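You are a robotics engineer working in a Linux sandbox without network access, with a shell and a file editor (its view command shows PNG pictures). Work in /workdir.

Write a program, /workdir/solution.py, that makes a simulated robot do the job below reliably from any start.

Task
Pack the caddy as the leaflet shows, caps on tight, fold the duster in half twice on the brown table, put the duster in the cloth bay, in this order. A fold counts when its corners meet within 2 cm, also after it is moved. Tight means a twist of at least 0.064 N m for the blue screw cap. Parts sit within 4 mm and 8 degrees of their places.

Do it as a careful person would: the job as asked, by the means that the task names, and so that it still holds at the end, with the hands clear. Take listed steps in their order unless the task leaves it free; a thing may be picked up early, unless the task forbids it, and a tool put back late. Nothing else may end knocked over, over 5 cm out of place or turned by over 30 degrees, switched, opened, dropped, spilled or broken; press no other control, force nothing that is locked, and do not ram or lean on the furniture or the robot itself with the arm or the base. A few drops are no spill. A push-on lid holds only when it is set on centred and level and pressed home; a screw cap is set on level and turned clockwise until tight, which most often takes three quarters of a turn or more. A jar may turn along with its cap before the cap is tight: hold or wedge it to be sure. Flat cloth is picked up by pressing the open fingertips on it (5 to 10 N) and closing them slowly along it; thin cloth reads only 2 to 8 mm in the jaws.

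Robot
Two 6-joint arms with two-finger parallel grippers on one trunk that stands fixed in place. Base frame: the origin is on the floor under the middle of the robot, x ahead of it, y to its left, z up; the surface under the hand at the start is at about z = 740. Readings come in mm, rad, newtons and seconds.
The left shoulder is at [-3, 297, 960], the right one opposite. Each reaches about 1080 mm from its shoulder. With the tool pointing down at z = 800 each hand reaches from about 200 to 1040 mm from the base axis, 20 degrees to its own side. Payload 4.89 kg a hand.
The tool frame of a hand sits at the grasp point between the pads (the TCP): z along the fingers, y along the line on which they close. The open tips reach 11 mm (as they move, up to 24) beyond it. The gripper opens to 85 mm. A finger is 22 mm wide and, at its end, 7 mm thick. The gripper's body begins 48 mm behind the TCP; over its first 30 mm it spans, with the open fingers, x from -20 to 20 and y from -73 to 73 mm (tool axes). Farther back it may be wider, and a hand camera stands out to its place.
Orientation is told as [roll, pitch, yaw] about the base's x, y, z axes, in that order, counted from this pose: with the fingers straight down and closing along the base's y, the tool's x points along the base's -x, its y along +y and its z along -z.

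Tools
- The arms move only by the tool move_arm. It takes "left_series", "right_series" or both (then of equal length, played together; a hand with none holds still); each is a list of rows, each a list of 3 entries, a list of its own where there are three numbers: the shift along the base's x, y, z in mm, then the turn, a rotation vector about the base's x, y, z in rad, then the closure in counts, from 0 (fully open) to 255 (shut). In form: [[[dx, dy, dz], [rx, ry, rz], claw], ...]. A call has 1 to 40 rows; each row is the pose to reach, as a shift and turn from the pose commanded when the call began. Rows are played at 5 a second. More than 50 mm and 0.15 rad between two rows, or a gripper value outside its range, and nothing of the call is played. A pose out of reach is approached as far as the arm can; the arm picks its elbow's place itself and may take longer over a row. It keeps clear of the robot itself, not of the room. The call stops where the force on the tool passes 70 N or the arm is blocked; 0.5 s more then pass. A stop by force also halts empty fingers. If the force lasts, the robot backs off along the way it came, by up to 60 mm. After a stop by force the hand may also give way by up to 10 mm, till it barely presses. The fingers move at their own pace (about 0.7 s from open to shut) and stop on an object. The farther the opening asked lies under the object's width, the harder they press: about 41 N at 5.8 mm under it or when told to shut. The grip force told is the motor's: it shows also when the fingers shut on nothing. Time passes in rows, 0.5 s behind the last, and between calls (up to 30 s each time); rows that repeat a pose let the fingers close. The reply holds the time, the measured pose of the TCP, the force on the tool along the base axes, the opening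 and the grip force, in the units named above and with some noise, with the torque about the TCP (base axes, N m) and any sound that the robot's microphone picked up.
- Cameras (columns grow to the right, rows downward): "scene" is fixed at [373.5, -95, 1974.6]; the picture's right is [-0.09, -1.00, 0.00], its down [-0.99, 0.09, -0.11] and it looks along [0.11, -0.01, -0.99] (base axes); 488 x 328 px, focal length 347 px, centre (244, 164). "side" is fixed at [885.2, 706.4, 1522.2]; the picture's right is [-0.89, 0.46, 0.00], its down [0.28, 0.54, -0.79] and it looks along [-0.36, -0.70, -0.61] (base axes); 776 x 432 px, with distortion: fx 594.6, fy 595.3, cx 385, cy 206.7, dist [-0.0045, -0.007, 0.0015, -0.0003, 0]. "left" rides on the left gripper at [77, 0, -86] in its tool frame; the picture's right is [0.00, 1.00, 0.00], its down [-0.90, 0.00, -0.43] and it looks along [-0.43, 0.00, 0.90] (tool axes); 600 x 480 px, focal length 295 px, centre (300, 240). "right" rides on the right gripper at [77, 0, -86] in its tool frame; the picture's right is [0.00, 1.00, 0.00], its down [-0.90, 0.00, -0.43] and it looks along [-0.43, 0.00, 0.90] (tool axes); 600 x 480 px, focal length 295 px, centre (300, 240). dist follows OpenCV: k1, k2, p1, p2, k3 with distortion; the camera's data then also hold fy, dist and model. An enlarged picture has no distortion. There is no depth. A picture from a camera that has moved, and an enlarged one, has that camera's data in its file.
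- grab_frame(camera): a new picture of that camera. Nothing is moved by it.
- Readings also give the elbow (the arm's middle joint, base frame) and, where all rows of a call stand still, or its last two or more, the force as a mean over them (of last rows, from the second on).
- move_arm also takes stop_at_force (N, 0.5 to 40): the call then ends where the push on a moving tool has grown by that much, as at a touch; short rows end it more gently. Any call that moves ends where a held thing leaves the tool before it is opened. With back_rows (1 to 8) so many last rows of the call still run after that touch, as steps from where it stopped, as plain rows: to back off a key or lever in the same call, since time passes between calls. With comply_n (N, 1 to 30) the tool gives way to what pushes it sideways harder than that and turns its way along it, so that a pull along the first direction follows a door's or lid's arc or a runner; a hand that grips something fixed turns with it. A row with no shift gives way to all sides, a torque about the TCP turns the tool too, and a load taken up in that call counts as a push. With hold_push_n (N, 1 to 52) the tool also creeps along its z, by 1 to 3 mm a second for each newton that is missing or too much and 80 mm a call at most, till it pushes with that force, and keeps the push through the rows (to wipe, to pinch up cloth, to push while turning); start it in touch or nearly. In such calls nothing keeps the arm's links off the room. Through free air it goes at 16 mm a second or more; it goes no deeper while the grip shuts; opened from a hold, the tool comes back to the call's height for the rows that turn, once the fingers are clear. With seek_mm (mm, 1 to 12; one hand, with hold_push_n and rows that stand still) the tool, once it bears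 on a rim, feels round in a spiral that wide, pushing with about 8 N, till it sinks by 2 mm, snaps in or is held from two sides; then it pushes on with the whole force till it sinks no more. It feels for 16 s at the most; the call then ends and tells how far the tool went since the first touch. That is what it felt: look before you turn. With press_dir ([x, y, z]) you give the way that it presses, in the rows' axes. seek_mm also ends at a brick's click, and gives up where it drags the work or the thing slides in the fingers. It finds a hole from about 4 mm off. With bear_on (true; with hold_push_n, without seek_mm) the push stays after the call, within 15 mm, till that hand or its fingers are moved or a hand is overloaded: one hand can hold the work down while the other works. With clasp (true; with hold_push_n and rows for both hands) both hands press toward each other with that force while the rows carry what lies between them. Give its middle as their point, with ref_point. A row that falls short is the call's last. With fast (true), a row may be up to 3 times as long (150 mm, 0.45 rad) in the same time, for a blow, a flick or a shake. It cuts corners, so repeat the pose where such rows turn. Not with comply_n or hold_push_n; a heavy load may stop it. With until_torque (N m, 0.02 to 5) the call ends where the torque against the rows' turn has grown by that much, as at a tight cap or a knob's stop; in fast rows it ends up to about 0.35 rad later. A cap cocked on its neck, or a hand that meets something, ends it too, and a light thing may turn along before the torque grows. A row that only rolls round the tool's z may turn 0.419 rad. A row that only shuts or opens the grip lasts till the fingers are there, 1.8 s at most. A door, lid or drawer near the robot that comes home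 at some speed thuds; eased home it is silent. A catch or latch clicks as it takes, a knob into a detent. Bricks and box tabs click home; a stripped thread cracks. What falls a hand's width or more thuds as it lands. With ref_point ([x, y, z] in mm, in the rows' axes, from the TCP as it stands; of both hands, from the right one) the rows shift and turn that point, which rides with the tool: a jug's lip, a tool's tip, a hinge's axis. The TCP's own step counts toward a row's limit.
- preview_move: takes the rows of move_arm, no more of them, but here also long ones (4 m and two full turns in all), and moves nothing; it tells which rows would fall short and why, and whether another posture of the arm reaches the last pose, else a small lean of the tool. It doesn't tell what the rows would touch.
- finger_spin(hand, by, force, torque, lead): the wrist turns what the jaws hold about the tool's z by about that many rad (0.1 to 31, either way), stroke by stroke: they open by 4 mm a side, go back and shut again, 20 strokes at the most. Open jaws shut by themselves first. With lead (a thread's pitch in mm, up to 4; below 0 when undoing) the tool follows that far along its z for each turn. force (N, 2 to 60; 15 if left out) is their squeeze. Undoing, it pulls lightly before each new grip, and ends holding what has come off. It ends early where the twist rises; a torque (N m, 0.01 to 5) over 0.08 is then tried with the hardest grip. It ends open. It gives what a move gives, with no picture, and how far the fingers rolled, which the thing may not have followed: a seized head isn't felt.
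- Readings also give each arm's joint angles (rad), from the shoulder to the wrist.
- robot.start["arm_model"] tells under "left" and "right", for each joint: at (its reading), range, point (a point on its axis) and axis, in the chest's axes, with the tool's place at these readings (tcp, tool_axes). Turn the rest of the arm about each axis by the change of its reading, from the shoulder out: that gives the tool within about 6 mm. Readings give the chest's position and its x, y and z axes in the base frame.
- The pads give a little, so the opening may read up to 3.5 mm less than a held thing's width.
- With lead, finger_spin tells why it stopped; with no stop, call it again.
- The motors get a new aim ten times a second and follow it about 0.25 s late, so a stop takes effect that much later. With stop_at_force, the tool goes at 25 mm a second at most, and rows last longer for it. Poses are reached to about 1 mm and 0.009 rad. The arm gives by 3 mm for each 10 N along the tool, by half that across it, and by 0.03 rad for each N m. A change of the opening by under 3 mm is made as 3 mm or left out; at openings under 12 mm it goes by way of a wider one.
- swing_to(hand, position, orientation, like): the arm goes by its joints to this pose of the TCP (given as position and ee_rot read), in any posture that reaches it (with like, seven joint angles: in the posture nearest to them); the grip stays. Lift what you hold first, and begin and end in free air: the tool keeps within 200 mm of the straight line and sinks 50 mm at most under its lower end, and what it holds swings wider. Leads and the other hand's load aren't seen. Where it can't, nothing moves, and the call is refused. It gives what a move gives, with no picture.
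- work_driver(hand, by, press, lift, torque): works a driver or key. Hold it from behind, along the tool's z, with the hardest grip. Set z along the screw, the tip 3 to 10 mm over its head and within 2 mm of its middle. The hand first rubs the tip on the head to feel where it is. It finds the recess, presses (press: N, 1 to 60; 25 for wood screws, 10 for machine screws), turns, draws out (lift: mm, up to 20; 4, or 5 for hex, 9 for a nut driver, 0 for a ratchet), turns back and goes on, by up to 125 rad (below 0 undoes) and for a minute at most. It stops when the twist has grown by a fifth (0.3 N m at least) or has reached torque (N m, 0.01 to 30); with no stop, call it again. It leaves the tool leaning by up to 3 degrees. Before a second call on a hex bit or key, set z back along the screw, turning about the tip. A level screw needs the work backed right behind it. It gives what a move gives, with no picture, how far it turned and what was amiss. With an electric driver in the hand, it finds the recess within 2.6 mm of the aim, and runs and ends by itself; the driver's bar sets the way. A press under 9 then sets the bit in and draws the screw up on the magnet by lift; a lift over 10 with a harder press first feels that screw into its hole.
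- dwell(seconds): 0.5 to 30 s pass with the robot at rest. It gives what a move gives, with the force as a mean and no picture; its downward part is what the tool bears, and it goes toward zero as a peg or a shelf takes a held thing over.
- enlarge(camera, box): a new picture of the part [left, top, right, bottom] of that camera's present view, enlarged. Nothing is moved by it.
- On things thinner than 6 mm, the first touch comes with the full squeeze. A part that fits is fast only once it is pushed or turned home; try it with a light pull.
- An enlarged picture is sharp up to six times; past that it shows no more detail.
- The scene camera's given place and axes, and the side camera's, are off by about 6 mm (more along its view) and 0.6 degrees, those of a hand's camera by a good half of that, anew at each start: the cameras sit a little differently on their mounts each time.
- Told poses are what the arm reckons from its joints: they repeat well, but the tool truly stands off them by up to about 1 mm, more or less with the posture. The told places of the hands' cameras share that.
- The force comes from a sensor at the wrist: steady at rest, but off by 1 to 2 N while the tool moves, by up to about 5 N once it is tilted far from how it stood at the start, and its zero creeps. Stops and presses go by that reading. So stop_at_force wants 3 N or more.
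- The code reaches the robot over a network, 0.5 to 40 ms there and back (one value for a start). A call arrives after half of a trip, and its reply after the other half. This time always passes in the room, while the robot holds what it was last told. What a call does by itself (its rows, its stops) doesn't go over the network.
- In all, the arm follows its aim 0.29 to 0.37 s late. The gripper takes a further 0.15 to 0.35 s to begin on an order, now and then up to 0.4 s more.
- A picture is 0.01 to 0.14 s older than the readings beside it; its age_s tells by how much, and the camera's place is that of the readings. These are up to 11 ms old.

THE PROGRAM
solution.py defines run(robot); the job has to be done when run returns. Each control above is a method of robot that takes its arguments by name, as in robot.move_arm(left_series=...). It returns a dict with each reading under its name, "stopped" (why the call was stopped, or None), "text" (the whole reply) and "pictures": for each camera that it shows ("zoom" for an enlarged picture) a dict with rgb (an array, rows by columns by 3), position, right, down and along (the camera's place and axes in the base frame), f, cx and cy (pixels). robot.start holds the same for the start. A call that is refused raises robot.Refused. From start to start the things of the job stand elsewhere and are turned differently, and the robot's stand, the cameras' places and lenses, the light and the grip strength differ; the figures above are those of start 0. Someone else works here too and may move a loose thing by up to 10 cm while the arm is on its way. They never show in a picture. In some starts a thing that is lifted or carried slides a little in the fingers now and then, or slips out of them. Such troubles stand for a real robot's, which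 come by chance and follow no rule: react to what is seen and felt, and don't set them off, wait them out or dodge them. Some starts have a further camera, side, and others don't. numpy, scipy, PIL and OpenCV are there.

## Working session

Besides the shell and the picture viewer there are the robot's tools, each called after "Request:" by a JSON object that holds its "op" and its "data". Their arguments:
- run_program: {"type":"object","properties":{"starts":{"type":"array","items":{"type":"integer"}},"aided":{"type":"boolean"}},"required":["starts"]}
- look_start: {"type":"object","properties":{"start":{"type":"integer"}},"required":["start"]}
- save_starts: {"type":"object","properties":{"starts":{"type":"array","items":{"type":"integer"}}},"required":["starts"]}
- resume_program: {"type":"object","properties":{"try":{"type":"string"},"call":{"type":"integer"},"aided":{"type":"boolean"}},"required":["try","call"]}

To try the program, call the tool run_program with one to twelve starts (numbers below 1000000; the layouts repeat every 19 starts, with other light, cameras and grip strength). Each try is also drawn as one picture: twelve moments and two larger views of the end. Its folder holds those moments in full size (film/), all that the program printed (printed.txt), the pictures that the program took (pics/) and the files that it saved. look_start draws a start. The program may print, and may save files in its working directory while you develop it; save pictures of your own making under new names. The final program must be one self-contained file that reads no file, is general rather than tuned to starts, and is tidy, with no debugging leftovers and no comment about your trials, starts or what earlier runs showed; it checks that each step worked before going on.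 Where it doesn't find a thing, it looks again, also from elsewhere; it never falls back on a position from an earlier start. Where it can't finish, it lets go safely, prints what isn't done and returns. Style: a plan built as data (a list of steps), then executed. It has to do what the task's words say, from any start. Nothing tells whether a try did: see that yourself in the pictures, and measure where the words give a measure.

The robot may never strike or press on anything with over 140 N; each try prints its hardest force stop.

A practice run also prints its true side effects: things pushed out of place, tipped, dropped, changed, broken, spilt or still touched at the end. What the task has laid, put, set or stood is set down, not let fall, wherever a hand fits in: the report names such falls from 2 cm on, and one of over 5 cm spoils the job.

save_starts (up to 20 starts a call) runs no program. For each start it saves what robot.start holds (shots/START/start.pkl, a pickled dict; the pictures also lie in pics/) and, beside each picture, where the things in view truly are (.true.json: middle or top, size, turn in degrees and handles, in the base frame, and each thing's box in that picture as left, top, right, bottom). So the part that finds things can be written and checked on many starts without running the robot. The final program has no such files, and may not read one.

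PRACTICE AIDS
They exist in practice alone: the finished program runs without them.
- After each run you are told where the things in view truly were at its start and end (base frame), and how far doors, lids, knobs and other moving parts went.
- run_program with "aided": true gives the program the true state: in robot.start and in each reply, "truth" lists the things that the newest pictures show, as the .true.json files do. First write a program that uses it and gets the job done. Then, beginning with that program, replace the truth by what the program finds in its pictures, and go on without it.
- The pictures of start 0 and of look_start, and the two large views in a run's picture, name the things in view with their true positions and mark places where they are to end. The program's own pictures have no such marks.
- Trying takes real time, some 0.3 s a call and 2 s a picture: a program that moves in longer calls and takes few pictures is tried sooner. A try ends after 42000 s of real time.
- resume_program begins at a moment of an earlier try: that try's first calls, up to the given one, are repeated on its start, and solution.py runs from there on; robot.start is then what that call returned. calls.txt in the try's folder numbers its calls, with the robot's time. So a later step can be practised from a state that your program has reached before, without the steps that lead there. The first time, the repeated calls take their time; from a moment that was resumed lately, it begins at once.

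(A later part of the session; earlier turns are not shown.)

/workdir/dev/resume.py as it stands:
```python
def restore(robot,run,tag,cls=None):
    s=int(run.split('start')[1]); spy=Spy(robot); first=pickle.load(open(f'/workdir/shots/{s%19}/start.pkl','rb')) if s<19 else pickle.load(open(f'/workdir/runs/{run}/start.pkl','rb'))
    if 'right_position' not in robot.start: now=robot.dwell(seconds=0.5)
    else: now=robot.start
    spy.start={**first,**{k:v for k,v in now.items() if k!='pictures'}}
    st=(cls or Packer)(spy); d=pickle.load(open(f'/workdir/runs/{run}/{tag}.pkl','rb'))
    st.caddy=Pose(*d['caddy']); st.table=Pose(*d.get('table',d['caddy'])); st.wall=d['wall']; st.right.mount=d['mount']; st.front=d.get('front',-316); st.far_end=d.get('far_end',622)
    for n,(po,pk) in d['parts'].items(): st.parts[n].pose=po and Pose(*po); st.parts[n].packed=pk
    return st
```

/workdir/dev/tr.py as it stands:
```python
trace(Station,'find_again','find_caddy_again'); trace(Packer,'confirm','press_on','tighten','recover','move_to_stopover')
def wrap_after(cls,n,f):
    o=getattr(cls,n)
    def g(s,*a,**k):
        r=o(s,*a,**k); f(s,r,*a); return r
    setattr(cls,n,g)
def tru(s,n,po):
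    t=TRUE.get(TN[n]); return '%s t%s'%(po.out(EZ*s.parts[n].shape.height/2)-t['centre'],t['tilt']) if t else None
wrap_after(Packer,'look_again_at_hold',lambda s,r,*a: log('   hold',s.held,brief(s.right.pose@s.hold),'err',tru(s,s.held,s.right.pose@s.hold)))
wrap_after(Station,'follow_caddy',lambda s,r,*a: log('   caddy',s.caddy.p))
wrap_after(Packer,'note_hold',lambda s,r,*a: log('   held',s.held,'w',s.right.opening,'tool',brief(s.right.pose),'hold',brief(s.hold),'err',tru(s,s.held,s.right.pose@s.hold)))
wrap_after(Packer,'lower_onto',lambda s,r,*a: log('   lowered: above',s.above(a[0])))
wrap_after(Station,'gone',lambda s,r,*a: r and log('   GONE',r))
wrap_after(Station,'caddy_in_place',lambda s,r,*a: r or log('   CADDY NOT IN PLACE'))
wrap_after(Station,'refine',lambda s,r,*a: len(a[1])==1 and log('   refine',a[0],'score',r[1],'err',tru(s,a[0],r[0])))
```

```bash
cd /workdir && ls && wc -l src/*.py dev/*.py && cat mk.sh && cat src/70_duster.py
```

```text
dev
mk.sh
pics
runs
shots
solution.py
src
start0
tools
view
   124 src/10_base.py
   193 src/20_shapes.py
   253 src/30_vision.py
   180 src/40_motion.py
   311 src/50_station.py
   442 src/60_packing.py
   356 src/70_duster.py
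    24 src/90_plan.py
    61 dev/cl.py
     6 dev/cloth.py
    24 dev/colstat.py
     8 dev/d0.py
    13 dev/d0b.py
    28 dev/d1.py
    30 dev/d2.py
    31 dev/d3.py
    12 dev/d4.py
    17 dev/d5.py
    16 dev/d6.py
    26 dev/d7.py
    39 dev/d8.py
    24 dev/d9.py
    10 dev/e1.py
    26 dev/e2.py
    28 dev/e3.py
     5 dev/e4.py
    13 dev/e5.py
    20 dev/e6.py
    39 dev/f2.py
    45 dev/f3.py
     8 dev/f4.py
    15 dev/f5.py
    19 dev/f6.py
    56 dev/full.py
    18 dev/g1.py
    11 dev/g2.py
    64 dev/geo.py
    80 dev/h1.py
    54 dev/h2.py
    43 dev/h3.py
    59 dev/h4.py
    24 dev/h5.py
    21 dev/h6.py
    15 dev/h7.py
    19 dev/holdset.py
    69 dev/hooks.py
    82 dev/hx.py
    32 dev/lib.py
    42 dev/mini.py
    19 dev/o1.py
   176 dev/old70.py
   285 dev/old70b.py
   314 dev/old70c.py
    13 dev/p1.py
    24 dev/pin.py
     8 dev/pk.py
    17 dev/prof.py
     7 dev/prof2.py
    47 dev/prof3.py
    19 dev/prof4.py
     9 dev/resume.py
    15 dev/t1.py
    18 dev/t10.py
     8 dev/t11.py
    13 dev/t2.py
     9 dev/t3.py
    10 dev/t4.py
    14 dev/t5.py
    30 dev/t6.py
    22 dev/t7.py
     4 dev/t8.py
     5 dev/t9.py
    15 dev/tr.py
    11 dev/trd.py
    21 dev/two.py
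     3 dev/v.py
    10 dev/v2.py
     8 dev/v3.py
     7 dev/v4.py
    17 dev/v5.py
    10 dev/vv.py
  4323 total
#!/bin/bash
# dev build: mk.sh <entry>
cd /workdir; cat src/[1-9]*.py dev/hooks.py dev/tr.py dev/resume.py dev/$1.py > solution.py; mkdir -p /tmp/ld; cd /tmp/ld; python -c "import runpy; runpy.run_path('/workdir/solution.py')['run']; print('loads')"

# -------------------------------------------------------------------------------------- duster

@dataclass
class Sheet:
    """The duster as seen from above: its outline on the table, and its four outermost corners."""
    view: View
    outline: np.ndarray
    near_left: np.ndarray
    near_right: np.ndarray
    far_right: np.ndarray
    far_left: np.ndarray

    @classmethod
    def of(cls, view, outline, table):
        yaw = (cv2.minAreaRect(table.into(outline)[:, :2].astype(np.float32))[2] + 45) % 90 - 45
        return cls(view, outline, *(outline[np.argmax(outline @ table.R @ heading(yaw + a))] for a in (135, -135, -45, 45)))

    @property
    def corners(self):
        return np.array([self.near_left, self.near_right, self.far_right, self.far_left])

    @property
    def middle(self):
        return self.corners.mean(axis=0)

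    @property
    def ahead(self):
        return (self.far_left + self.far_right - self.near_left - self.near_right) / 2

    @property
    def leftward(self):
        return (self.far_left + self.near_left - self.far_right - self.near_right) / 2

    def edge(self, point, outward):
        """Where a finger's track through a point leaves the cloth."""
        offsets = self.outline - point
        on_track = np.abs(offsets @ np.cross(EZ, outward)) < PAD_HALF_WIDTH
        return point + outward * (offsets[on_track] @ outward).max()


def yellow_outline(view, table_z, height):
    """The outline on the table of the largest yellow thing in a picture, taken to be so high, or None."""
    mask = cv2.morphologyEx(view.mask("yellow").astype(np.uint8), cv2.MORPH_OPEN, np.ones((3, 3), np.uint8))
    contours = cv2.findContours(cv2.morphologyEx(mask, cv2.MORPH_CLOSE, np.ones((5, 5), np.uint8)),
                                cv2.RETR_EXTERNAL, cv2.CHAIN_APPROX_NONE)[0]
    outlines = [view.on_level(contour[:, 0] + 0.5, table_z + height) - EZ * height for contour in contours]
    return max((outline for outline in outlines if area_of(outline) > 70 ** 2), key=area_of, default=None)


def area_of(outline):
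    return cv2.contourArea(outline[:, :2].astype(np.float32))


def play_together(hands, series, **options):
    reply = hands[0].robot.move_arm(**{hand.name + "_series": rows for hand, rows in zip(hands, series)}, **options)
    for hand in hands:
        hand.read(reply)
    return reply["stopped"]


def together(hands, paths, **options):
    """Take one hand or both along paths of equal length. Gives the reason of a stop, or None."""
    for first in range(0, len(paths[0]), 40):
        stopped = play_together(hands, [hand.rows(path[first:first + 40]) for hand, path in zip(hands, paths)], **options)
        if stopped:
            return stopped
    return None


def shift_together(hands, shift, step, rest=1):
    count = max(1, math.ceil(1.5 * norm(shift) / step))
    shares = np.r_[smooth(np.arange(1, count + 1) / count), np.ones(rest)]
    return together(hands, [[hand.pose.shifted(s * shift) for s in shares] for hand in hands])


def camera_toward(direction):
    """Tool pointing down, with its camera on the side of a level direction."""
    return np.c_[direction, np.cross(-EZ, direction), -EZ]


def on_pad(point, R, opening):
    """The tool's pose with the tip of the pad of its lower finger at a point."""
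    return Pose(point - R @ (0, -math.copysign(opening / 2, R[2, 1]), finger_reach(opening)), R)


def fingertips(hand):
    return hand.pose.out(EZ * finger_reach(hand.opening))


def move_upper_fingers(hands, tips, tools, openings):
    """Take the jaws through their openings, keeping the lower pads where they are."""
    return play_together(hands, [[hand.rows([on_pad(tip, R, max(w, 4))])[0][:2] + [hand.counts(w)] for w in widths]
                                 for hand, tip, R, widths in zip(hands, tips, tools, openings)])


SIDE = 323.0     # of the duster
PRESS = 7.0      # of the fingertips on the cloth
OVERHANG = 18.0  # the duster's near edge is slid this far over the table's, so that a finger gets under its corners
HOOK = dict(depth=16.0, over=22, top=1.5, push=2, H=70.0, h=14.0, release=36, sweep=10, x=42, y=-68,
            bias=4, short=(48, 54), lane=385, lay=13, arc=100, slack=3, back=21, lane2=400, ease=9)


class Folder(Packer):
    """Folds the duster and lays it in the cloth bay."""

    def __init__(self, robot):
        super().__init__(robot)
        self.hands = [self.left, self.right]
        self.duster_at = None  # where the duster's middle should be by now

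    def overlook(self, points):
        """Poses of the right hand, the nearest first, from which its camera sees all these points."""
        middle, poses = points.mean(axis=0), []
        for height, back, yaw, lean in itertools.product(range(260, 480, 30), range(-120, 121, 30), (0, 35, -35), (8, 20, -5)):
            R = self.table.R @ tool_axes(yaw, lean)
            pose = Pose(middle + EZ * height + back * unit(R[:, 0] * (1, 1, 0)), R)
            view = self.right.view_from(pose)
            if view.sees(points).all():
                poses.append((height + 0.8 * norm((view.eye - middle)[:2]) + abs(yaw), pose))
        poses = [pose for _, pose in sorted(poses, key=lambda option: option[0])]
        return [pose for pose, room in zip(poses, self.clearance(self.right, poses, 85.0)) if room > 15] if poses else []

    def find_duster(self, depth, width, height=1.0):
        """Measure the duster from above, expecting it to be so deep and wide. Looks again from elsewhere if need be."""
        for margin in (35, 50, 70, 20, 5):
            frame = Pose(self.duster_at, self.table.R)
            u, v = depth / 2 + margin, width / 2 + margin
            ring = [(-u, -v, 0), (u, -v, 0), (u, v, 0), (-u, v, 0)]
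            poses = self.overlook(frame.out(stack([line(a, b, 12) for a, b in zip(ring, ring[1:] + ring[:1])])[0]))
            if not poses:
                continue
            self.travel(poses[0], opening=85, rest=3)
            view = self.right.look()
            outline = yellow_outline(view, self.table_z, height)
            if outline is not None:
                self.duster_at = (outline.min(axis=0) + outline.max(axis=0)) / 2
                if view.sees(outline + 4 * unit(outline - self.duster_at) + EZ * height).all():
                    return Sheet.of(view, outline, self.table)
        raise Failed("the duster was not found")

    def touch_down(self, hands, points, tools, opening, force):
        """Set the fingertips on the cloth, with the middle between them at the points."""
        for hand, point, R in reversed(list(zip(hands, points, tools))):
            gap = 6 + abs(R[2, 1]) * opening / 2 + abs(R[2, 0]) * PAD_HALF_WIDTH
            self.travel(Pose(point - R[:, 2] * finger_reach(opening) + EZ * (gap + 70), R), opening, hand, rest=0)
        shift_together(hands, -70 * EZ, 25, 2)
        for _ in range(3):
            together(hands, [[hand.pose] * 6 for hand in hands], hold_push_n=force, press_dir=[0, 0, -1])
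            if min(hand.force[2] for hand in hands) > force - 2:
                break

    def slide(self, sheet, edge, overhang, lane, grips, opening=0.0):
        """Press on the cloth and slide it, until an edge (its left end first) runs along the table's front edge.

        The edge's middle ends at y = lane of the table. The grips are (hand, point, tool axes).
        """
        hands, points, tools = zip(*grips)
        along = self.table.R.T @ (edge[0] - edge[1])
        angle, goal = math.atan2(along[0], along[1]), self.table.out((self.front - overhang, lane, 0))
        shift = goal - turn(EZ * angle) @ (np.mean(edge, axis=0) - sheet.middle) - sheet.middle
        self.touch_down(hands, points, tools, opening, PRESS)
        count, paths = min(39, math.ceil((norm(shift) + 130 * abs(angle)) / 7) + 2), [[] for _ in hands]
        for share in np.r_[smooth(np.arange(1, count + 1) / count), 1]:
            spin = turn(EZ * angle * share)
            nearest = self.table.into((sheet.corners - sheet.middle) @ spin.T + sheet.middle + share * shift)[:, 0].min()
            aside = self.table.R[:, 0] * max(0.0, self.front - OVERHANG - 4 - nearest)
            for hand, path in zip(hands, paths):
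                path.append(hand.pose.turned(spin, sheet.middle).shifted(share * shift + aside))
        together(hands, paths, hold_push_n=PRESS)
        shift_together(hands, 90 * EZ, 25, 0)
        self.duster_at = sheet.middle + shift
        if self.left in hands:
            self.park_left()

    def two_grips(self, middle, reach):
        """Grips for both hands, so far to either side of a point: the left hand's is the way of reach."""
        return [(hand, middle + side * reach, camera_toward(side * unit(reach))) for hand, side in zip(self.hands, (1, -1))]

    def draw_near(self):
        """Slide the duster square to the table and up to its front edge."""
        self.duster_at = self.table.out((-70, 435, 0))
        sheet = self.find_duster(SIDE + 30, SIDE + 30)
        self.far_end = self.table_edge([sheet.view], self.front + np.arange(20.0, 400, 8), np.arange(200.0, 800, 2), 1)
        grips = self.two_grips(sheet.middle - 0.42 * sheet.ahead, 0.33 * sheet.leftward)
        self.slide(sheet, (sheet.near_left, sheet.near_right), -8, self.far_end - SIDE / 2 - 28, grips)

    def pinch(self, edges, way):
        """Pinch up the cloth at two points of its edge. The inner finger stays put while the outer one pushes the hem in."""
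        opening, outside, across = 36.0, 3.0, np.cross(way, EZ)
        points = [edge + way * (opening / 2 - outside) for edge in edges]
        self.touch_down(self.hands, points, [camera_toward(across), camera_toward(-across)], opening, PRESS)
        claws = np.r_[np.linspace(self.left.claw, 255, 9)[1:], 255, 255]
        rows = [[(way * min(i / 7, 1) * (opening / 2 + 1)).tolist(), [0, 0, 0], int(claw)] for i, claw in enumerate(claws)]
        play_together(self.hands, [rows, rows], hold_push_n=PRESS, press_dir=[0, 0, -1])
        self.left.claw = self.right.claw = 255

    def first_fold(self):
        """Fold the far half onto the near half."""
        sheet, hands, inset, height = self.find_duster(SIDE, SIDE), self.hands, 62.0, 16.0
        across = unit(sheet.far_left - sheet.far_right)
        way = np.cross(EZ, across)
        edges = [sheet.edge(point, -way) for point in (sheet.far_left - inset * across, sheet.far_right + inset * across)]
        places = [sheet.edge(point - HOOK["bias"] * across, way)
                  for point in (sheet.near_left - inset * across, sheet.near_right + inset * across)]
        self.pinch(edges, way)
        paths = []
        for hand, place, short in zip(hands, places, HOOK["short"]):
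            shift = place - way * short + EZ * height - fingertips(hand)
            paths.append([hand.pose.shifted(shift * smooth(t) + EZ * 100 * math.sin(math.pi * t) ** 0.9)
                          for t in np.linspace(0, 1, 24)[1:]])
        together(hands, paths)
        self.left.claw = self.right.claw = Hand.counts(16)
        shift_together(hands, 0 * EZ, 1, 4)
        shift_together(hands, 45 * way, 7)
        shift_together(hands, 90 * EZ, 35, 0)
        self.duster_at = sheet.middle - sheet.ahead / 4
        self.park_left()

    def overhangs(self, sheet):
        """How far the two near corners stand out over the table's edge."""
        return self.front - self.table.into([sheet.near_left, sheet.near_right])[:, 0]

    def turn_strip(self):
        """Slide the once folded duster round, so that its left end overhangs the table's front edge."""
        sheet = self.find_duster(SIDE / 2, SIDE, 4)
        self.slide(sheet, (sheet.far_left, sheet.near_left), OVERHANG, HOOK["lane"], self.two_grips(sheet.middle, 0.37 * sheet.leftward))
        for _ in range(3):
            sheet = self.find_duster(SIDE, SIDE / 2, 4)
            if np.abs(self.overhangs(sheet) - OVERHANG).max() < 3.5:
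                break
            self.slide(sheet, (sheet.near_left, sheet.near_right), OVERHANG, HOOK["lane"], self.two_grips(sheet.middle, -0.37 * sheet.ahead))
        return sheet

    def hook_poses(self, hand, hem, suits):
        """Tool axes, opening, and the way of the lower fingertip under a near corner, from the hand's own side."""
        options, depth, inward = [], HOOK["depth"], hand.inward
        for tilt, yaw, lean in itertools.product(range(30, 51, 5), (-20, -10, 0, 5, 10), (0, 5, 10, 15, 25)):
            R = self.table.R @ tool_axes(inward * yaw, lean, inward * tilt)
            opening = min(85.0, (depth + HOOK["over"]) / abs(R[2, 1]))
            shape, balls = on_pad(np.zeros(3), self.table.R.T @ R, opening), gripper_balls(opening)
            points = np.vstack([np.c_[finger_points(opening), np.zeros(30 + 6)], balls])
            for out in range(10, 22):
                slab = box_distance(shape.out(points[:, :3]), (out, -999, -999), (999, 999, depth)) - points[:, 3]
                if slab.min() > 1.5:
                    under, held = depth * math.tan(math.radians(tilt)) + 2, depth / math.cos(math.radians(tilt)) + HOOK["push"]
                    tips = self.table.out([(self.front - out, hem + inward * v, z) for v, z in (
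                        (-18, 50), (-18, -depth), (under, -depth), (held, HOOK["top"] + 0.2 * lean))])
                    options.append((tilt - 2 * out - 1.5 * lean - 0.6 * abs(yaw), R, opening, tips))
                    break
        for _, R, opening, tips in sorted(options, key=lambda option: -option[0]):
            poses = [on_pad(tip, R, opening) for tip in tips] + [on_pad(tips[-1], R, 4)]
            if hand.posture(np.array([pose.p for pose in poses]), np.array([R] * len(poses)))[2].all() and suits(hand, tips[-1], R):
                return R, opening, tips
        raise Failed("the hand cannot get under the duster")

    def hook(self, hands, sheet, suits=lambda hand, tip, R: True):
        """Put one finger of each hand under the overhanging corner on its side, and shut the other finger on it."""
        outline = self.table.into(sheet.outline)
        hems = [hand.inward * (hand.inward * outline[outline[:, 0] < self.front + 5, 1]).min() for hand in hands]
        tools, openings, ways = zip(*(self.hook_poses(hand, hem, suits) for hand, hem in zip(hands, hems)))
        for hand, R, opening, tips in reversed(list(zip(hands, tools, openings, ways))):
            self.travel(on_pad(tips[0], R, opening), opening, hand, rest=0)
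            hand.go(on_pad(tips[1], R, opening).raised(HOOK["depth"] + 8), step=20)
            hand.creep(on_pad(tips[1], R, opening).p - hand.pose.p, 4, 8)
        shares = np.r_[np.linspace(1, 2, 8), np.linspace(2, 3, 7)[1:], 3]
        together(hands, [[on_pad(np.array([np.interp(s, range(4), c) for c in tips.T]), R, opening) for s in shares]
                         for R, opening, tips in zip(tools, openings, ways)])
        move_upper_fingers(hands, [tips[-1] for tips in ways], tools, [np.r_[np.linspace(w, 0, 9)[1:], 0, 0] for w in openings])
        for hand in hands:
            hand.claw = 255

    def roll_over(self, hand, start, R, goal):
        """Poses that carry a corner, held from the side, in an arc to its place, turning it nearly upside down."""
        ahead, roll = self.table.R[:, 0], hand.inward * EZ
        mirrored = (np.eye(3) - 2 * np.outer(ahead, ahead)) @ R @ np.diag([1, -1, 1])
        rest, bulge = rotvec(mirrored @ (R @ turn(math.pi * roll)).T), EZ * HOOK["arc"] + hand.inward * HOOK["slack"] * self.table.R[:, 1]
        for angle in np.radians((165, 155, 145)):
            poses = [on_pad(start + (goal - start) * smooth(t) + bulge * math.sin(math.pi * t) ** 0.9,
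                            turn(t * rest) @ R @ turn(t * angle * roll), 0) for t in np.linspace(0, 1, 31)[1:]]
            if hand.posture(poses[-1].p, poses[-1].R)[2]:
                break
        return poses

    def second_fold(self):
        """Fold the near half of the strip onto the far half, holding its end from both sides."""
        sheet, hands = self.turn_strip(), self.hands
        ahead = self.table.R[:, 0]
        ends = {self.left: (sheet.near_left, sheet.far_left), self.right: (sheet.near_right, sheet.far_right)}

        def place(hand, tip):
            near, far = ends[hand]
            offset = (tip - near) * (1, 1, 0)
            return far + offset - ahead * (2 * offset @ ahead + HOOK["back"]) + EZ * HOOK["lay"]

        def suits(hand, tip, R):
            return self.clearance(hand, self.roll_over(hand, tip, R, place(hand, tip)), 4.0).min() > 4

        self.hook(hands, sheet, suits)
        goals = [place(hand, fingertips(hand)) for hand in hands]
        goals[0] = goals[1] + unit(goals[0] - goals[1]) * (norm(fingertips(self.left) - fingertips(self.right)) - HOOK["ease"])
        paths = [self.roll_over(hand, fingertips(hand), hand.pose.R, goal) for hand, goal in zip(hands, goals)]
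        together(hands, [path[:24] for path in paths])
        together(hands, [path[24:] + path[-1:] for path in paths])
        tools = [path[-1].R for path in paths]
        move_upper_fingers(hands, goals, tools, [(8, 14, 20, 20, 20)] * 2)
        for hand in hands:
            hand.claw = hand.counts(20)
        together(hands, [[on_pad(goal - hand.inward * self.table.R[:, 1] * 45 * s + EZ * 8 * s, R, 20) for s in np.linspace(0, 1, 9)[1:]]
                         for hand, goal, R in zip(hands, goals, tools)])
        shift_together(hands, 90 * EZ, 35, 0)
        self.duster_at = sheet.middle + sheet.ahead / 4
        self.park_left()

    def turn_square(self):
        """Slide the folded duster round, so that its corners overhang the table's front edge."""
        sheet = self.find_duster(SIDE / 2, SIDE / 2, 4)
        corner, edge = sheet.far_right, (sheet.near_right, sheet.far_right)
        for _ in range(3):
            inward = unit(sheet.middle - corner)
            grip = (self.right, corner + 95 * inward + 8 * EZ, camera_toward(np.cross(EZ, inward)))
            self.slide(sheet, edge, OVERHANG, HOOK["lane2"], [grip], 85.0)
            sheet = self.find_duster(SIDE / 2, SIDE / 2, 4)
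            corner, edge = sheet.near_right, (sheet.near_left, sheet.near_right)
            if abs(self.overhangs(sheet)[1] - OVERHANG) < 3.5:
                break
        return sheet

    def grip_corners(self):
        self.hook([self.right], self.turn_square())

    def draw_into_bay(self):
        """Tow the duster by its corners along the bay's diagonal, and let go of them in the far right corner."""
        hand, bay = self.right, self.caddy @ Pose(CADDY.BAY)
        start, end = hand.pose.out(EZ * finger_reach(0)), bay.out((HOOK["x"], HOOK["y"], HOOK["h"]))
        controls = np.array([start, start + self.table.R @ (10, -190, 0), end - bay.R @ (160, -160, 0), end])
        t = np.linspace(0, 1, 400)[:, None]
        curve = sum(math.comb(3, i) * t ** i * (1 - t) ** (3 - i) * point for i, point in enumerate(controls))
        along = np.r_[0, np.cumsum(np.linalg.norm(np.diff(curve, axis=0), axis=1))]
        curve[:, 2] = np.interp(along, (0, 70, along[-1] - 90, along[-1]), (start[2], *[self.table_z + HOOK["H"]] * 2, end[2]))
        ends = [bay.R @ tool_axes(yaw, -lean) for lean in range(0, 36, 5) for yaw in (90, 75, 60)]
        room = self.clearance(hand, [on_pad(end, R, 0) for R in ends], 0.0)
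        last = ends[int(np.argmax(np.minimum(room, 8)))]
        poses = []
        for s in smooth(np.linspace(0, 1, 65)[1:]) * along[-1]:
            upright = turn(smooth(min(s / 100, 1)) * rotvec(self.table.R @ DOWN @ hand.pose.R.T)) @ hand.pose.R
            R = turn(smooth(np.clip((s - 40) / (0.6 * along[-1]), 0, 1)) * rotvec(last @ DOWN.T @ self.table.R.T)) @ upright
            poses.append(on_pad(curve[np.searchsorted(along, s - 1e-6)], R, 0))
        hand.follow(poses + poses[-1:])

    def release_corners(self):
        hand, bay = self.right, self.caddy @ Pose(CADDY.BAY)
        hand.set_opening(HOOK["release"])
        hand.go(hand.pose.shifted(bay.R @ (HOOK["sweep"], 0, 25)), step=6)
        hand.go(hand.pose.raised(130))
        self.duster_at = bay.p
```

```bash
cd /workdir && cat tools/f4.sh; cat dev/f6.py; cat dev/full.py; cat src/90_plan.py; cat dev/pk.py; cat dev/tr.py; cat dev/resume.py; cat dev/hooks.py
```

```text
#!/bin/bash
cd /workdir; for r in runs/$1_*; do echo "== $r $(grep -h '] layout' $r/log.txt | cut -d' ' -f4-)"; grep -h "CRASH\|FAILED\|out of reach\|TOUCH" $r/log.txt | grep -v "force': 3.5" | cut -c1-200; grep -h '## \|\] P ' $r/log.txt | tail -n +${2:-3} | sed 's/.*## //; s/.*\] P //; s/, /,/g; s/  */ /g; s/ open .*//; s/^seen //'; done
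exec(open('/workdir/dev/full.py').read().split('def '+'run(')[0]); exec(open('/workdir/dev/pk.py').read())
def clear(st):
    at=[st.table.into(TRUE[TN[n]]['centre']) for n in st.parts if TN[n] in TRUE]; h=st.right; R=st.table.R@DOWN
    for p in st.parts.values(): p.pose=None
    for u,v,z in sorted([a for a in at if a[1]>20],key=lambda a:a[0]):
        P=lambda u,z: Pose(st.table.out((u,v,z+finger_reach(16))),R)
        if u>-110: v=max(v,215)
        h.go(P(u+42,170),opening=16,step=45); h.go(P(u+42,5),P(-325,5),P(-325,170),step=45)
    for n,seat in CONTAINERS.items(): st.parts[n].pose=st.seat_pose(seat)
    for n,o,z in(("green cap","swab tube",66.),("red cap","spray can",83.),("blue cap","dropper bottle",75.)): st.parts[n].pose=st.parts[o].pose.raised(z)
    st.parts['black brush'].pose=st.seat_pose('right socket'); st.parts['blue brush'].pose=st.seat_pose('left socket')
    for p in st.parts.values(): p.packed=True
def run(robot):
    st=ST[0]=Folder(Spy(robot)); variant(layout())
    try:
        quick(st); clear(st); st.draw_near(); st.first_fold(); save2(st); st.second_fold(); save2(st); st.grip_corners(); save2(st)
        st.draw_into_bay(); save2(st); pk('towed'); st.release_corners(); st.find_duster(SIDE/2,SIDE/2,10)
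    except Exception as e: log('CRASH',traceback.format_exc()); print('CRASH',repr(e)[:200])
    finally: done(st)
import json,glob,traceback
def corners(): return np.array(TRUE['duster']['own_corners'])
def layout():
    for s in range(19):
        for f in glob.glob(f'/workdir/shots/{s}/pics/*.true.json'):
            d=json.load(open(f))
            for t in (d if isinstance(d,list) else d.get('things',d)):
                if t['name']=='duster' and np.abs(np.array(t['own_corners'])-corners()).max()<2.5: return s
def show(st,tag):
    if 'duster' not in TRUE: return log('##',tag)
    c=corners(); d=c[:,None]-c; D=TRUE['duster']
    log('##',tag,'3d %.0f'%np.linalg.norm(d,axis=-1).max(),'c1',st.table.into(c[1]).round().astype(int).tolist(),'rel',(c[[2,3,0]]-c[1]).round().astype(int).tolist(),'top',int(D['top_z']),'open',D['lies_open'],'w',st.right.opening)
def peek(st,tag): st.right.look(); show(st,tag)
wrap_after(Folder,'find_duster',lambda s,r,*a: show(s,'seen'))
wrap_after(Folder,'hook_poses',lambda s,r,*a: log('hook',a[1],r[0][:,2],r[0][:,1],r[1],s.table.into(r[2][2])))
PEEK=[None,0]
def peeky(n):
    o=getattr(Hand,n)
    def g(h,*a,**k):
        top=PEEK[1]==0; PEEK[1]+=1
        try: r=o(h,*a,**k)
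        finally: PEEK[1]-=1
        if PEEK[0] and top: peek(*PEEK[0])
        return r
    setattr(Hand,n,g)
for n in('go','play','follow','set_opening'): peeky(n)

def quick(st):
    st.find_caddy(); st.calibrate_camera(); st.wall=-257; st.front=-315
    for n,p in st.parts.items():
        t=TRUE.get(TN[n])
        if t and p.stands: p.pose=Pose(np.r_[t['centre'][:2],740.])
def save2(st):
    save(st,'state_%03d'%NCALL[0]); pickle.dump(dict(duster_at=st.duster_at),open('duster_%03d.pkl'%NCALL[0],'wb'))
def variant(s):
    V=eval(open('/workdir/dev/variant').read()).get(s,{}); log('layout',s,V)
    for k,v in V.items():
        if k in HOOK: HOOK[k]=v
        else: globals()[k]=v
def steps(st,plan):
    for what,m,a in plan:
        for k in range(3):
            try:
                log('=====',what); PEEK[0]=(st,m) if m in('draw_into_bay','release_corners') else None
                getattr(st,m)(*a); save2(st); break
            except (Failed,st.robot.Refused) as e:
                log('FAILED',e); print('FAILED',what,e); PEEK[0]=None
                try: st.recover()
                except Failed as e: log('RECOVER FAILED',e)
        if m=='survey': report(st)
    PEEK[0]=None; st.find_duster(SIDE/2,SIDE/2,8); log('## end',(st.caddy@Pose(CADDY.BAY)).into(TRUE['duster']['centre']))
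def run(robot):
    st=Folder(Spy(robot)); variant(layout())
    try: steps(st,PLAN)
    except Exception as e: log('CRASH',traceback.format_exc()); print('CRASH',repr(e)[:200])
    finally: done(st)


# ---------------------------------------------------------------------------------------- plan

CONTAINERS = {"swab tube": "far right", "polish jar": "middle right", "dust blower": "middle left",
              "spray can": "near right", "dropper bottle": "near left"}

#       what is to be done, the method that does it, its arguments
PLAN = [
    ("find the things", "survey", ()),
    ("make room for the hand", "make_room", (CONTAINERS,)),
    *((f"stand the {name} in its pocket", "seat", (name, seat)) for name, seat in CONTAINERS.items()),
    ("press the green cap on the swab tube", "push_cap", ("green cap", "swab tube", 66.0)),
    ("press the red cap on the spray can", "push_cap", ("red cap", "spray can", 83.0)),
    ("screw the blue cap on the dropper bottle", "screw_cap", ("blue cap", "dropper bottle", 75.0)),
    ("stand the black brush in the right socket", "seat", ("black brush", "right socket")),
    ("stand the blue brush in the left socket", "seat", ("blue brush", "left socket")),
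    ("draw the duster near", "draw_near", ()),
    ("fold the duster in half", "first_fold", ()),
    ("fold the duster in half again", "second_fold", ()),
    ("grip", "grip_corners", ()),
    ("tow", "draw_into_bay", ()),
    ("release", "release_corners", ()),
]
ST=[None]
def pk(tag):
    st=ST[0]; st.right.look(); c=st.table.into(corners()); f=lambda p:'(%d,%d,%d)'%tuple(np.round(p))
    log('P',tag,'c1',f(c[1]),'rel',*[f(c[i]-c[1]) for i in(2,3,0)],'3d %.0f'%np.linalg.norm(c[:,None]-c,axis=-1).max(),'R',f(st.table.into(fingertips(st.right))-c[1]),'w',st.left.opening,st.right.opening,'Fy %.1f'%st.right.force[1])
_m=move_upper_fingers
def move_upper_fingers(hands,tips,tools,openings):
    if len(openings[0])==5: pk('down')
    return _m(hands,tips,tools,openings)
trace(Station,'find_again','find_caddy_again'); trace(Packer,'confirm','press_on','tighten','recover','move_to_stopover')
def wrap_after(cls,n,f):
    o=getattr(cls,n)
    def g(s,*a,**k):
        r=o(s,*a,**k); f(s,r,*a); return r
    setattr(cls,n,g)
def tru(s,n,po):
    t=TRUE.get(TN[n]); return '%s t%s'%(po.out(EZ*s.parts[n].shape.height/2)-t['centre'],t['tilt']) if t else None
wrap_after(Packer,'look_again_at_hold',lambda s,r,*a: log('   hold',s.held,brief(s.right.pose@s.hold),'err',tru(s,s.held,s.right.pose@s.hold)))
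wrap_after(Station,'follow_caddy',lambda s,r,*a: log('   caddy',s.caddy.p))
wrap_after(Packer,'note_hold',lambda s,r,*a: log('   held',s.held,'w',s.right.opening,'tool',brief(s.right.pose),'hold',brief(s.hold),'err',tru(s,s.held,s.right.pose@s.hold)))
wrap_after(Packer,'lower_onto',lambda s,r,*a: log('   lowered: above',s.above(a[0])))
wrap_after(Station,'gone',lambda s,r,*a: r and log('   GONE',r))
wrap_after(Station,'caddy_in_place',lambda s,r,*a: r or log('   CADDY NOT IN PLACE'))
wrap_after(Station,'refine',lambda s,r,*a: len(a[1])==1 and log('   refine',a[0],'score',r[1],'err',tru(s,a[0],r[0])))
def restore(robot,run,tag,cls=None):
    s=int(run.split('start')[1]); spy=Spy(robot); first=pickle.load(open(f'/workdir/shots/{s%19}/start.pkl','rb')) if s<19 else pickle.load(open(f'/workdir/runs/{run}/start.pkl','rb'))
    if 'right_position' not in robot.start: now=robot.dwell(seconds=0.5)
    else: now=robot.start
    spy.start={**first,**{k:v for k,v in now.items() if k!='pictures'}}
    st=(cls or Packer)(spy); d=pickle.load(open(f'/workdir/runs/{run}/{tag}.pkl','rb'))
    st.caddy=Pose(*d['caddy']); st.table=Pose(*d.get('table',d['caddy'])); st.wall=d['wall']; st.right.mount=d['mount']; st.front=d.get('front',-316); st.far_end=d.get('far_end',622)
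    for n,(po,pk) in d['parts'].items(): st.parts[n].pose=po and Pose(*po); st.parts[n].packed=pk
    return st

# ======================= development hooks (not part of the final program)
import pickle, time, functools, os
np.set_printoptions(precision=2,suppress=True,linewidth=170)
TN={'dropper bottle':'dropper bottle','spray can':'red spray can','dust blower':'dust blower','polish jar':'polish jar','swab tube':'swab tube','blue cap':'blue screw cap','red cap':'red snap cap','green cap':'green push cap','blue brush':'soft dusting brush','black brush':'stiff flux brush'}
LOG=open('log.txt','w'); TRUE={}; NCALL=[0]; NOW=[0.0]; T0=time.time(); DUMP=[]
def log(*a):
    print('[%d %.0fs]'%(NCALL[0],NOW[0]),*[('%.2f'%x if isinstance(x,(float,np.floating)) else x) for x in a],file=LOG,flush=True)
class Spy:
    def __init__(s,r):
        pickle.dump(r.start,open('start.pkl','wb')); s.r=r; s.start=r.start; s.Refused=r.Refused; s.note(r.start)
    def note(s,r):
        for t in r.get('truth') or []: TRUE[t['name']]=t
        NOW[0]=r.get('time_s',NOW[0])
    def __getattr__(s,n):
        def call(**k):
            r=getattr(s.r,n)(**k); NCALL[0]+=1; s.note(r)
            opts={a:b for a,b in k.items() if 'series' not in a and a not in('camera','box')}
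            extra=[l for l in r['text'].split('\n') if l and not l.startswith(('left_','right_','chest','time_s','right joints','left joints','taken','stopped','head pan')) and 'times; it has' not in l]
            if opts or r['stopped'] or extra:
                h='left' if 'left_series' in k and 'right_series' not in k else 'right'
                log('   ',n,opts,'->',(r['stopped'] or '').replace('the force on the tool changed by as much as was asked; the commanded pose now','TOUCH')[:110],extra or '',*([np.array(r[h+'_position']),'F',np.array(r[h+'_force']),'Tz',r[h+'_wrist_torque'][2],'w',r[h+'_opening']] if h+'_position' in r else []))
            return r
        return call
def brief(x):
    if isinstance(x,Pose): return 'P(%s ax %s)'%(x.p,x.axis)
    if isinstance(x,(float,np.floating)): return '%.2f'%x
    if isinstance(x,(tuple,list)): return '('+', '.join(brief(y) for y in x[:6])+')'
    if isinstance(x,View): return 'view'
    if isinstance(x,(Hand,Station,Lathe,Caddy,Part)): return getattr(x,'name','.')
    return str(x)[:90]
def trace(cls,*names):
    for n in names:
        def wrap(f,n=n):
            @functools.wraps(f)
            def g(*a,**k):
                t=time.process_time()
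                try: r=f(*a,**k)
                except Exception as e: log(n,[x for x in a if isinstance(x,str)],'RAISED',repr(e)); raise
                nm=[x for x in a if isinstance(x,str)]; tr=TRUE.get(TN.get(nm[0])) if nm else None
                log(n,*nm,'->',brief(r),('true %s t%s'%(tr['centre'],tr['tilt']) if tr else ''),'(%.1fs)'%(time.process_time()-t) if time.process_time()-t>1 else '')
                return r
            return g
        if cls is None: globals()[n]=wrap(globals()[n])
        else: setattr(cls,n,wrap(getattr(cls,n)))
def vdict(v):
    return dict(rgb=cv2.imencode('.png',v.rgb)[1],position=v.told.p,right=v.told.R[:,0],down=v.told.R[:,1],along=v.told.R[:,2],f=v.focal[0],cx=v.centre[0],cy=v.centre[1],cam=(v.camera.p,v.camera.R),hand=v.hand and (v.hand.p,v.hand.R),w=v.opening,call=getattr(v,'call',0),corners=TRUE.get('duster',{}).get('own_corners'))
VIEWS={}
_vi=View.__init__
def _init(s,*a,**k):
    _vi(s,*a,**k); s.call=NCALL[0]; VIEWS[s.call]=vdict(s)
View.__init__=_init
_fit=fit
def fit(views,shape,pose,freedoms,others=(),pivot=None):
    r=_fit(views,shape,pose,freedoms,others,pivot)
    if len(views)==1 and views[0].focal[0]>296:
        v=views[0]; im=(255*(v.rgb/255.)**.75).astype(np.uint8)
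        for u in v.project(visible_contour(v,shape,r[0],others)[0]): cv2.circle(im,(int(u[0]),int(u[1])),1,(0,255,255),-1)
        cv2.putText(im,'q%.2f'%r[1],(5,470),0,.6,(255,255,0),2); cv2.imwrite('fit_%03d_%s.jpg'%(v.call,'c' if shape is CADDY else '%d'%getattr(shape,'shape',shape).height),im[...,::-1])
    return r
def save(st,tag='state'):
    pickle.dump(dict(caddy=st.caddy and (st.caddy.p,st.caddy.R),table=st.table and (st.table.p,st.table.R),wall=st.wall,front=st.front,far_end=st.far_end,mount=st.right.mount,parts={n:(p.pose and (p.pose.p,p.pose.R),p.packed) for n,p in st.parts.items()}),open(tag+'.pkl','wb'))
def done(st):
    save(st); pickle.dump(VIEWS,open('views.pkl','wb')); log('END real %.0fs'%(time.time()-T0))
def report(st):
    log('caddy',st.caddy.p,'yaw',math.degrees(rotvec(st.caddy.R)[2]),'wall',st.wall,'mount',st.right.mount,'true bay',TRUE.get('cloth bay',{}).get('top'))
    for n,p in st.parts.items():
        t=TRUE.get(TN[n]); c=None if p.pose is None else p.pose.out(EZ*p.shape.height/2)
        log('  ',n,c,'err',None if c is None or not t else c-t['centre'])
```

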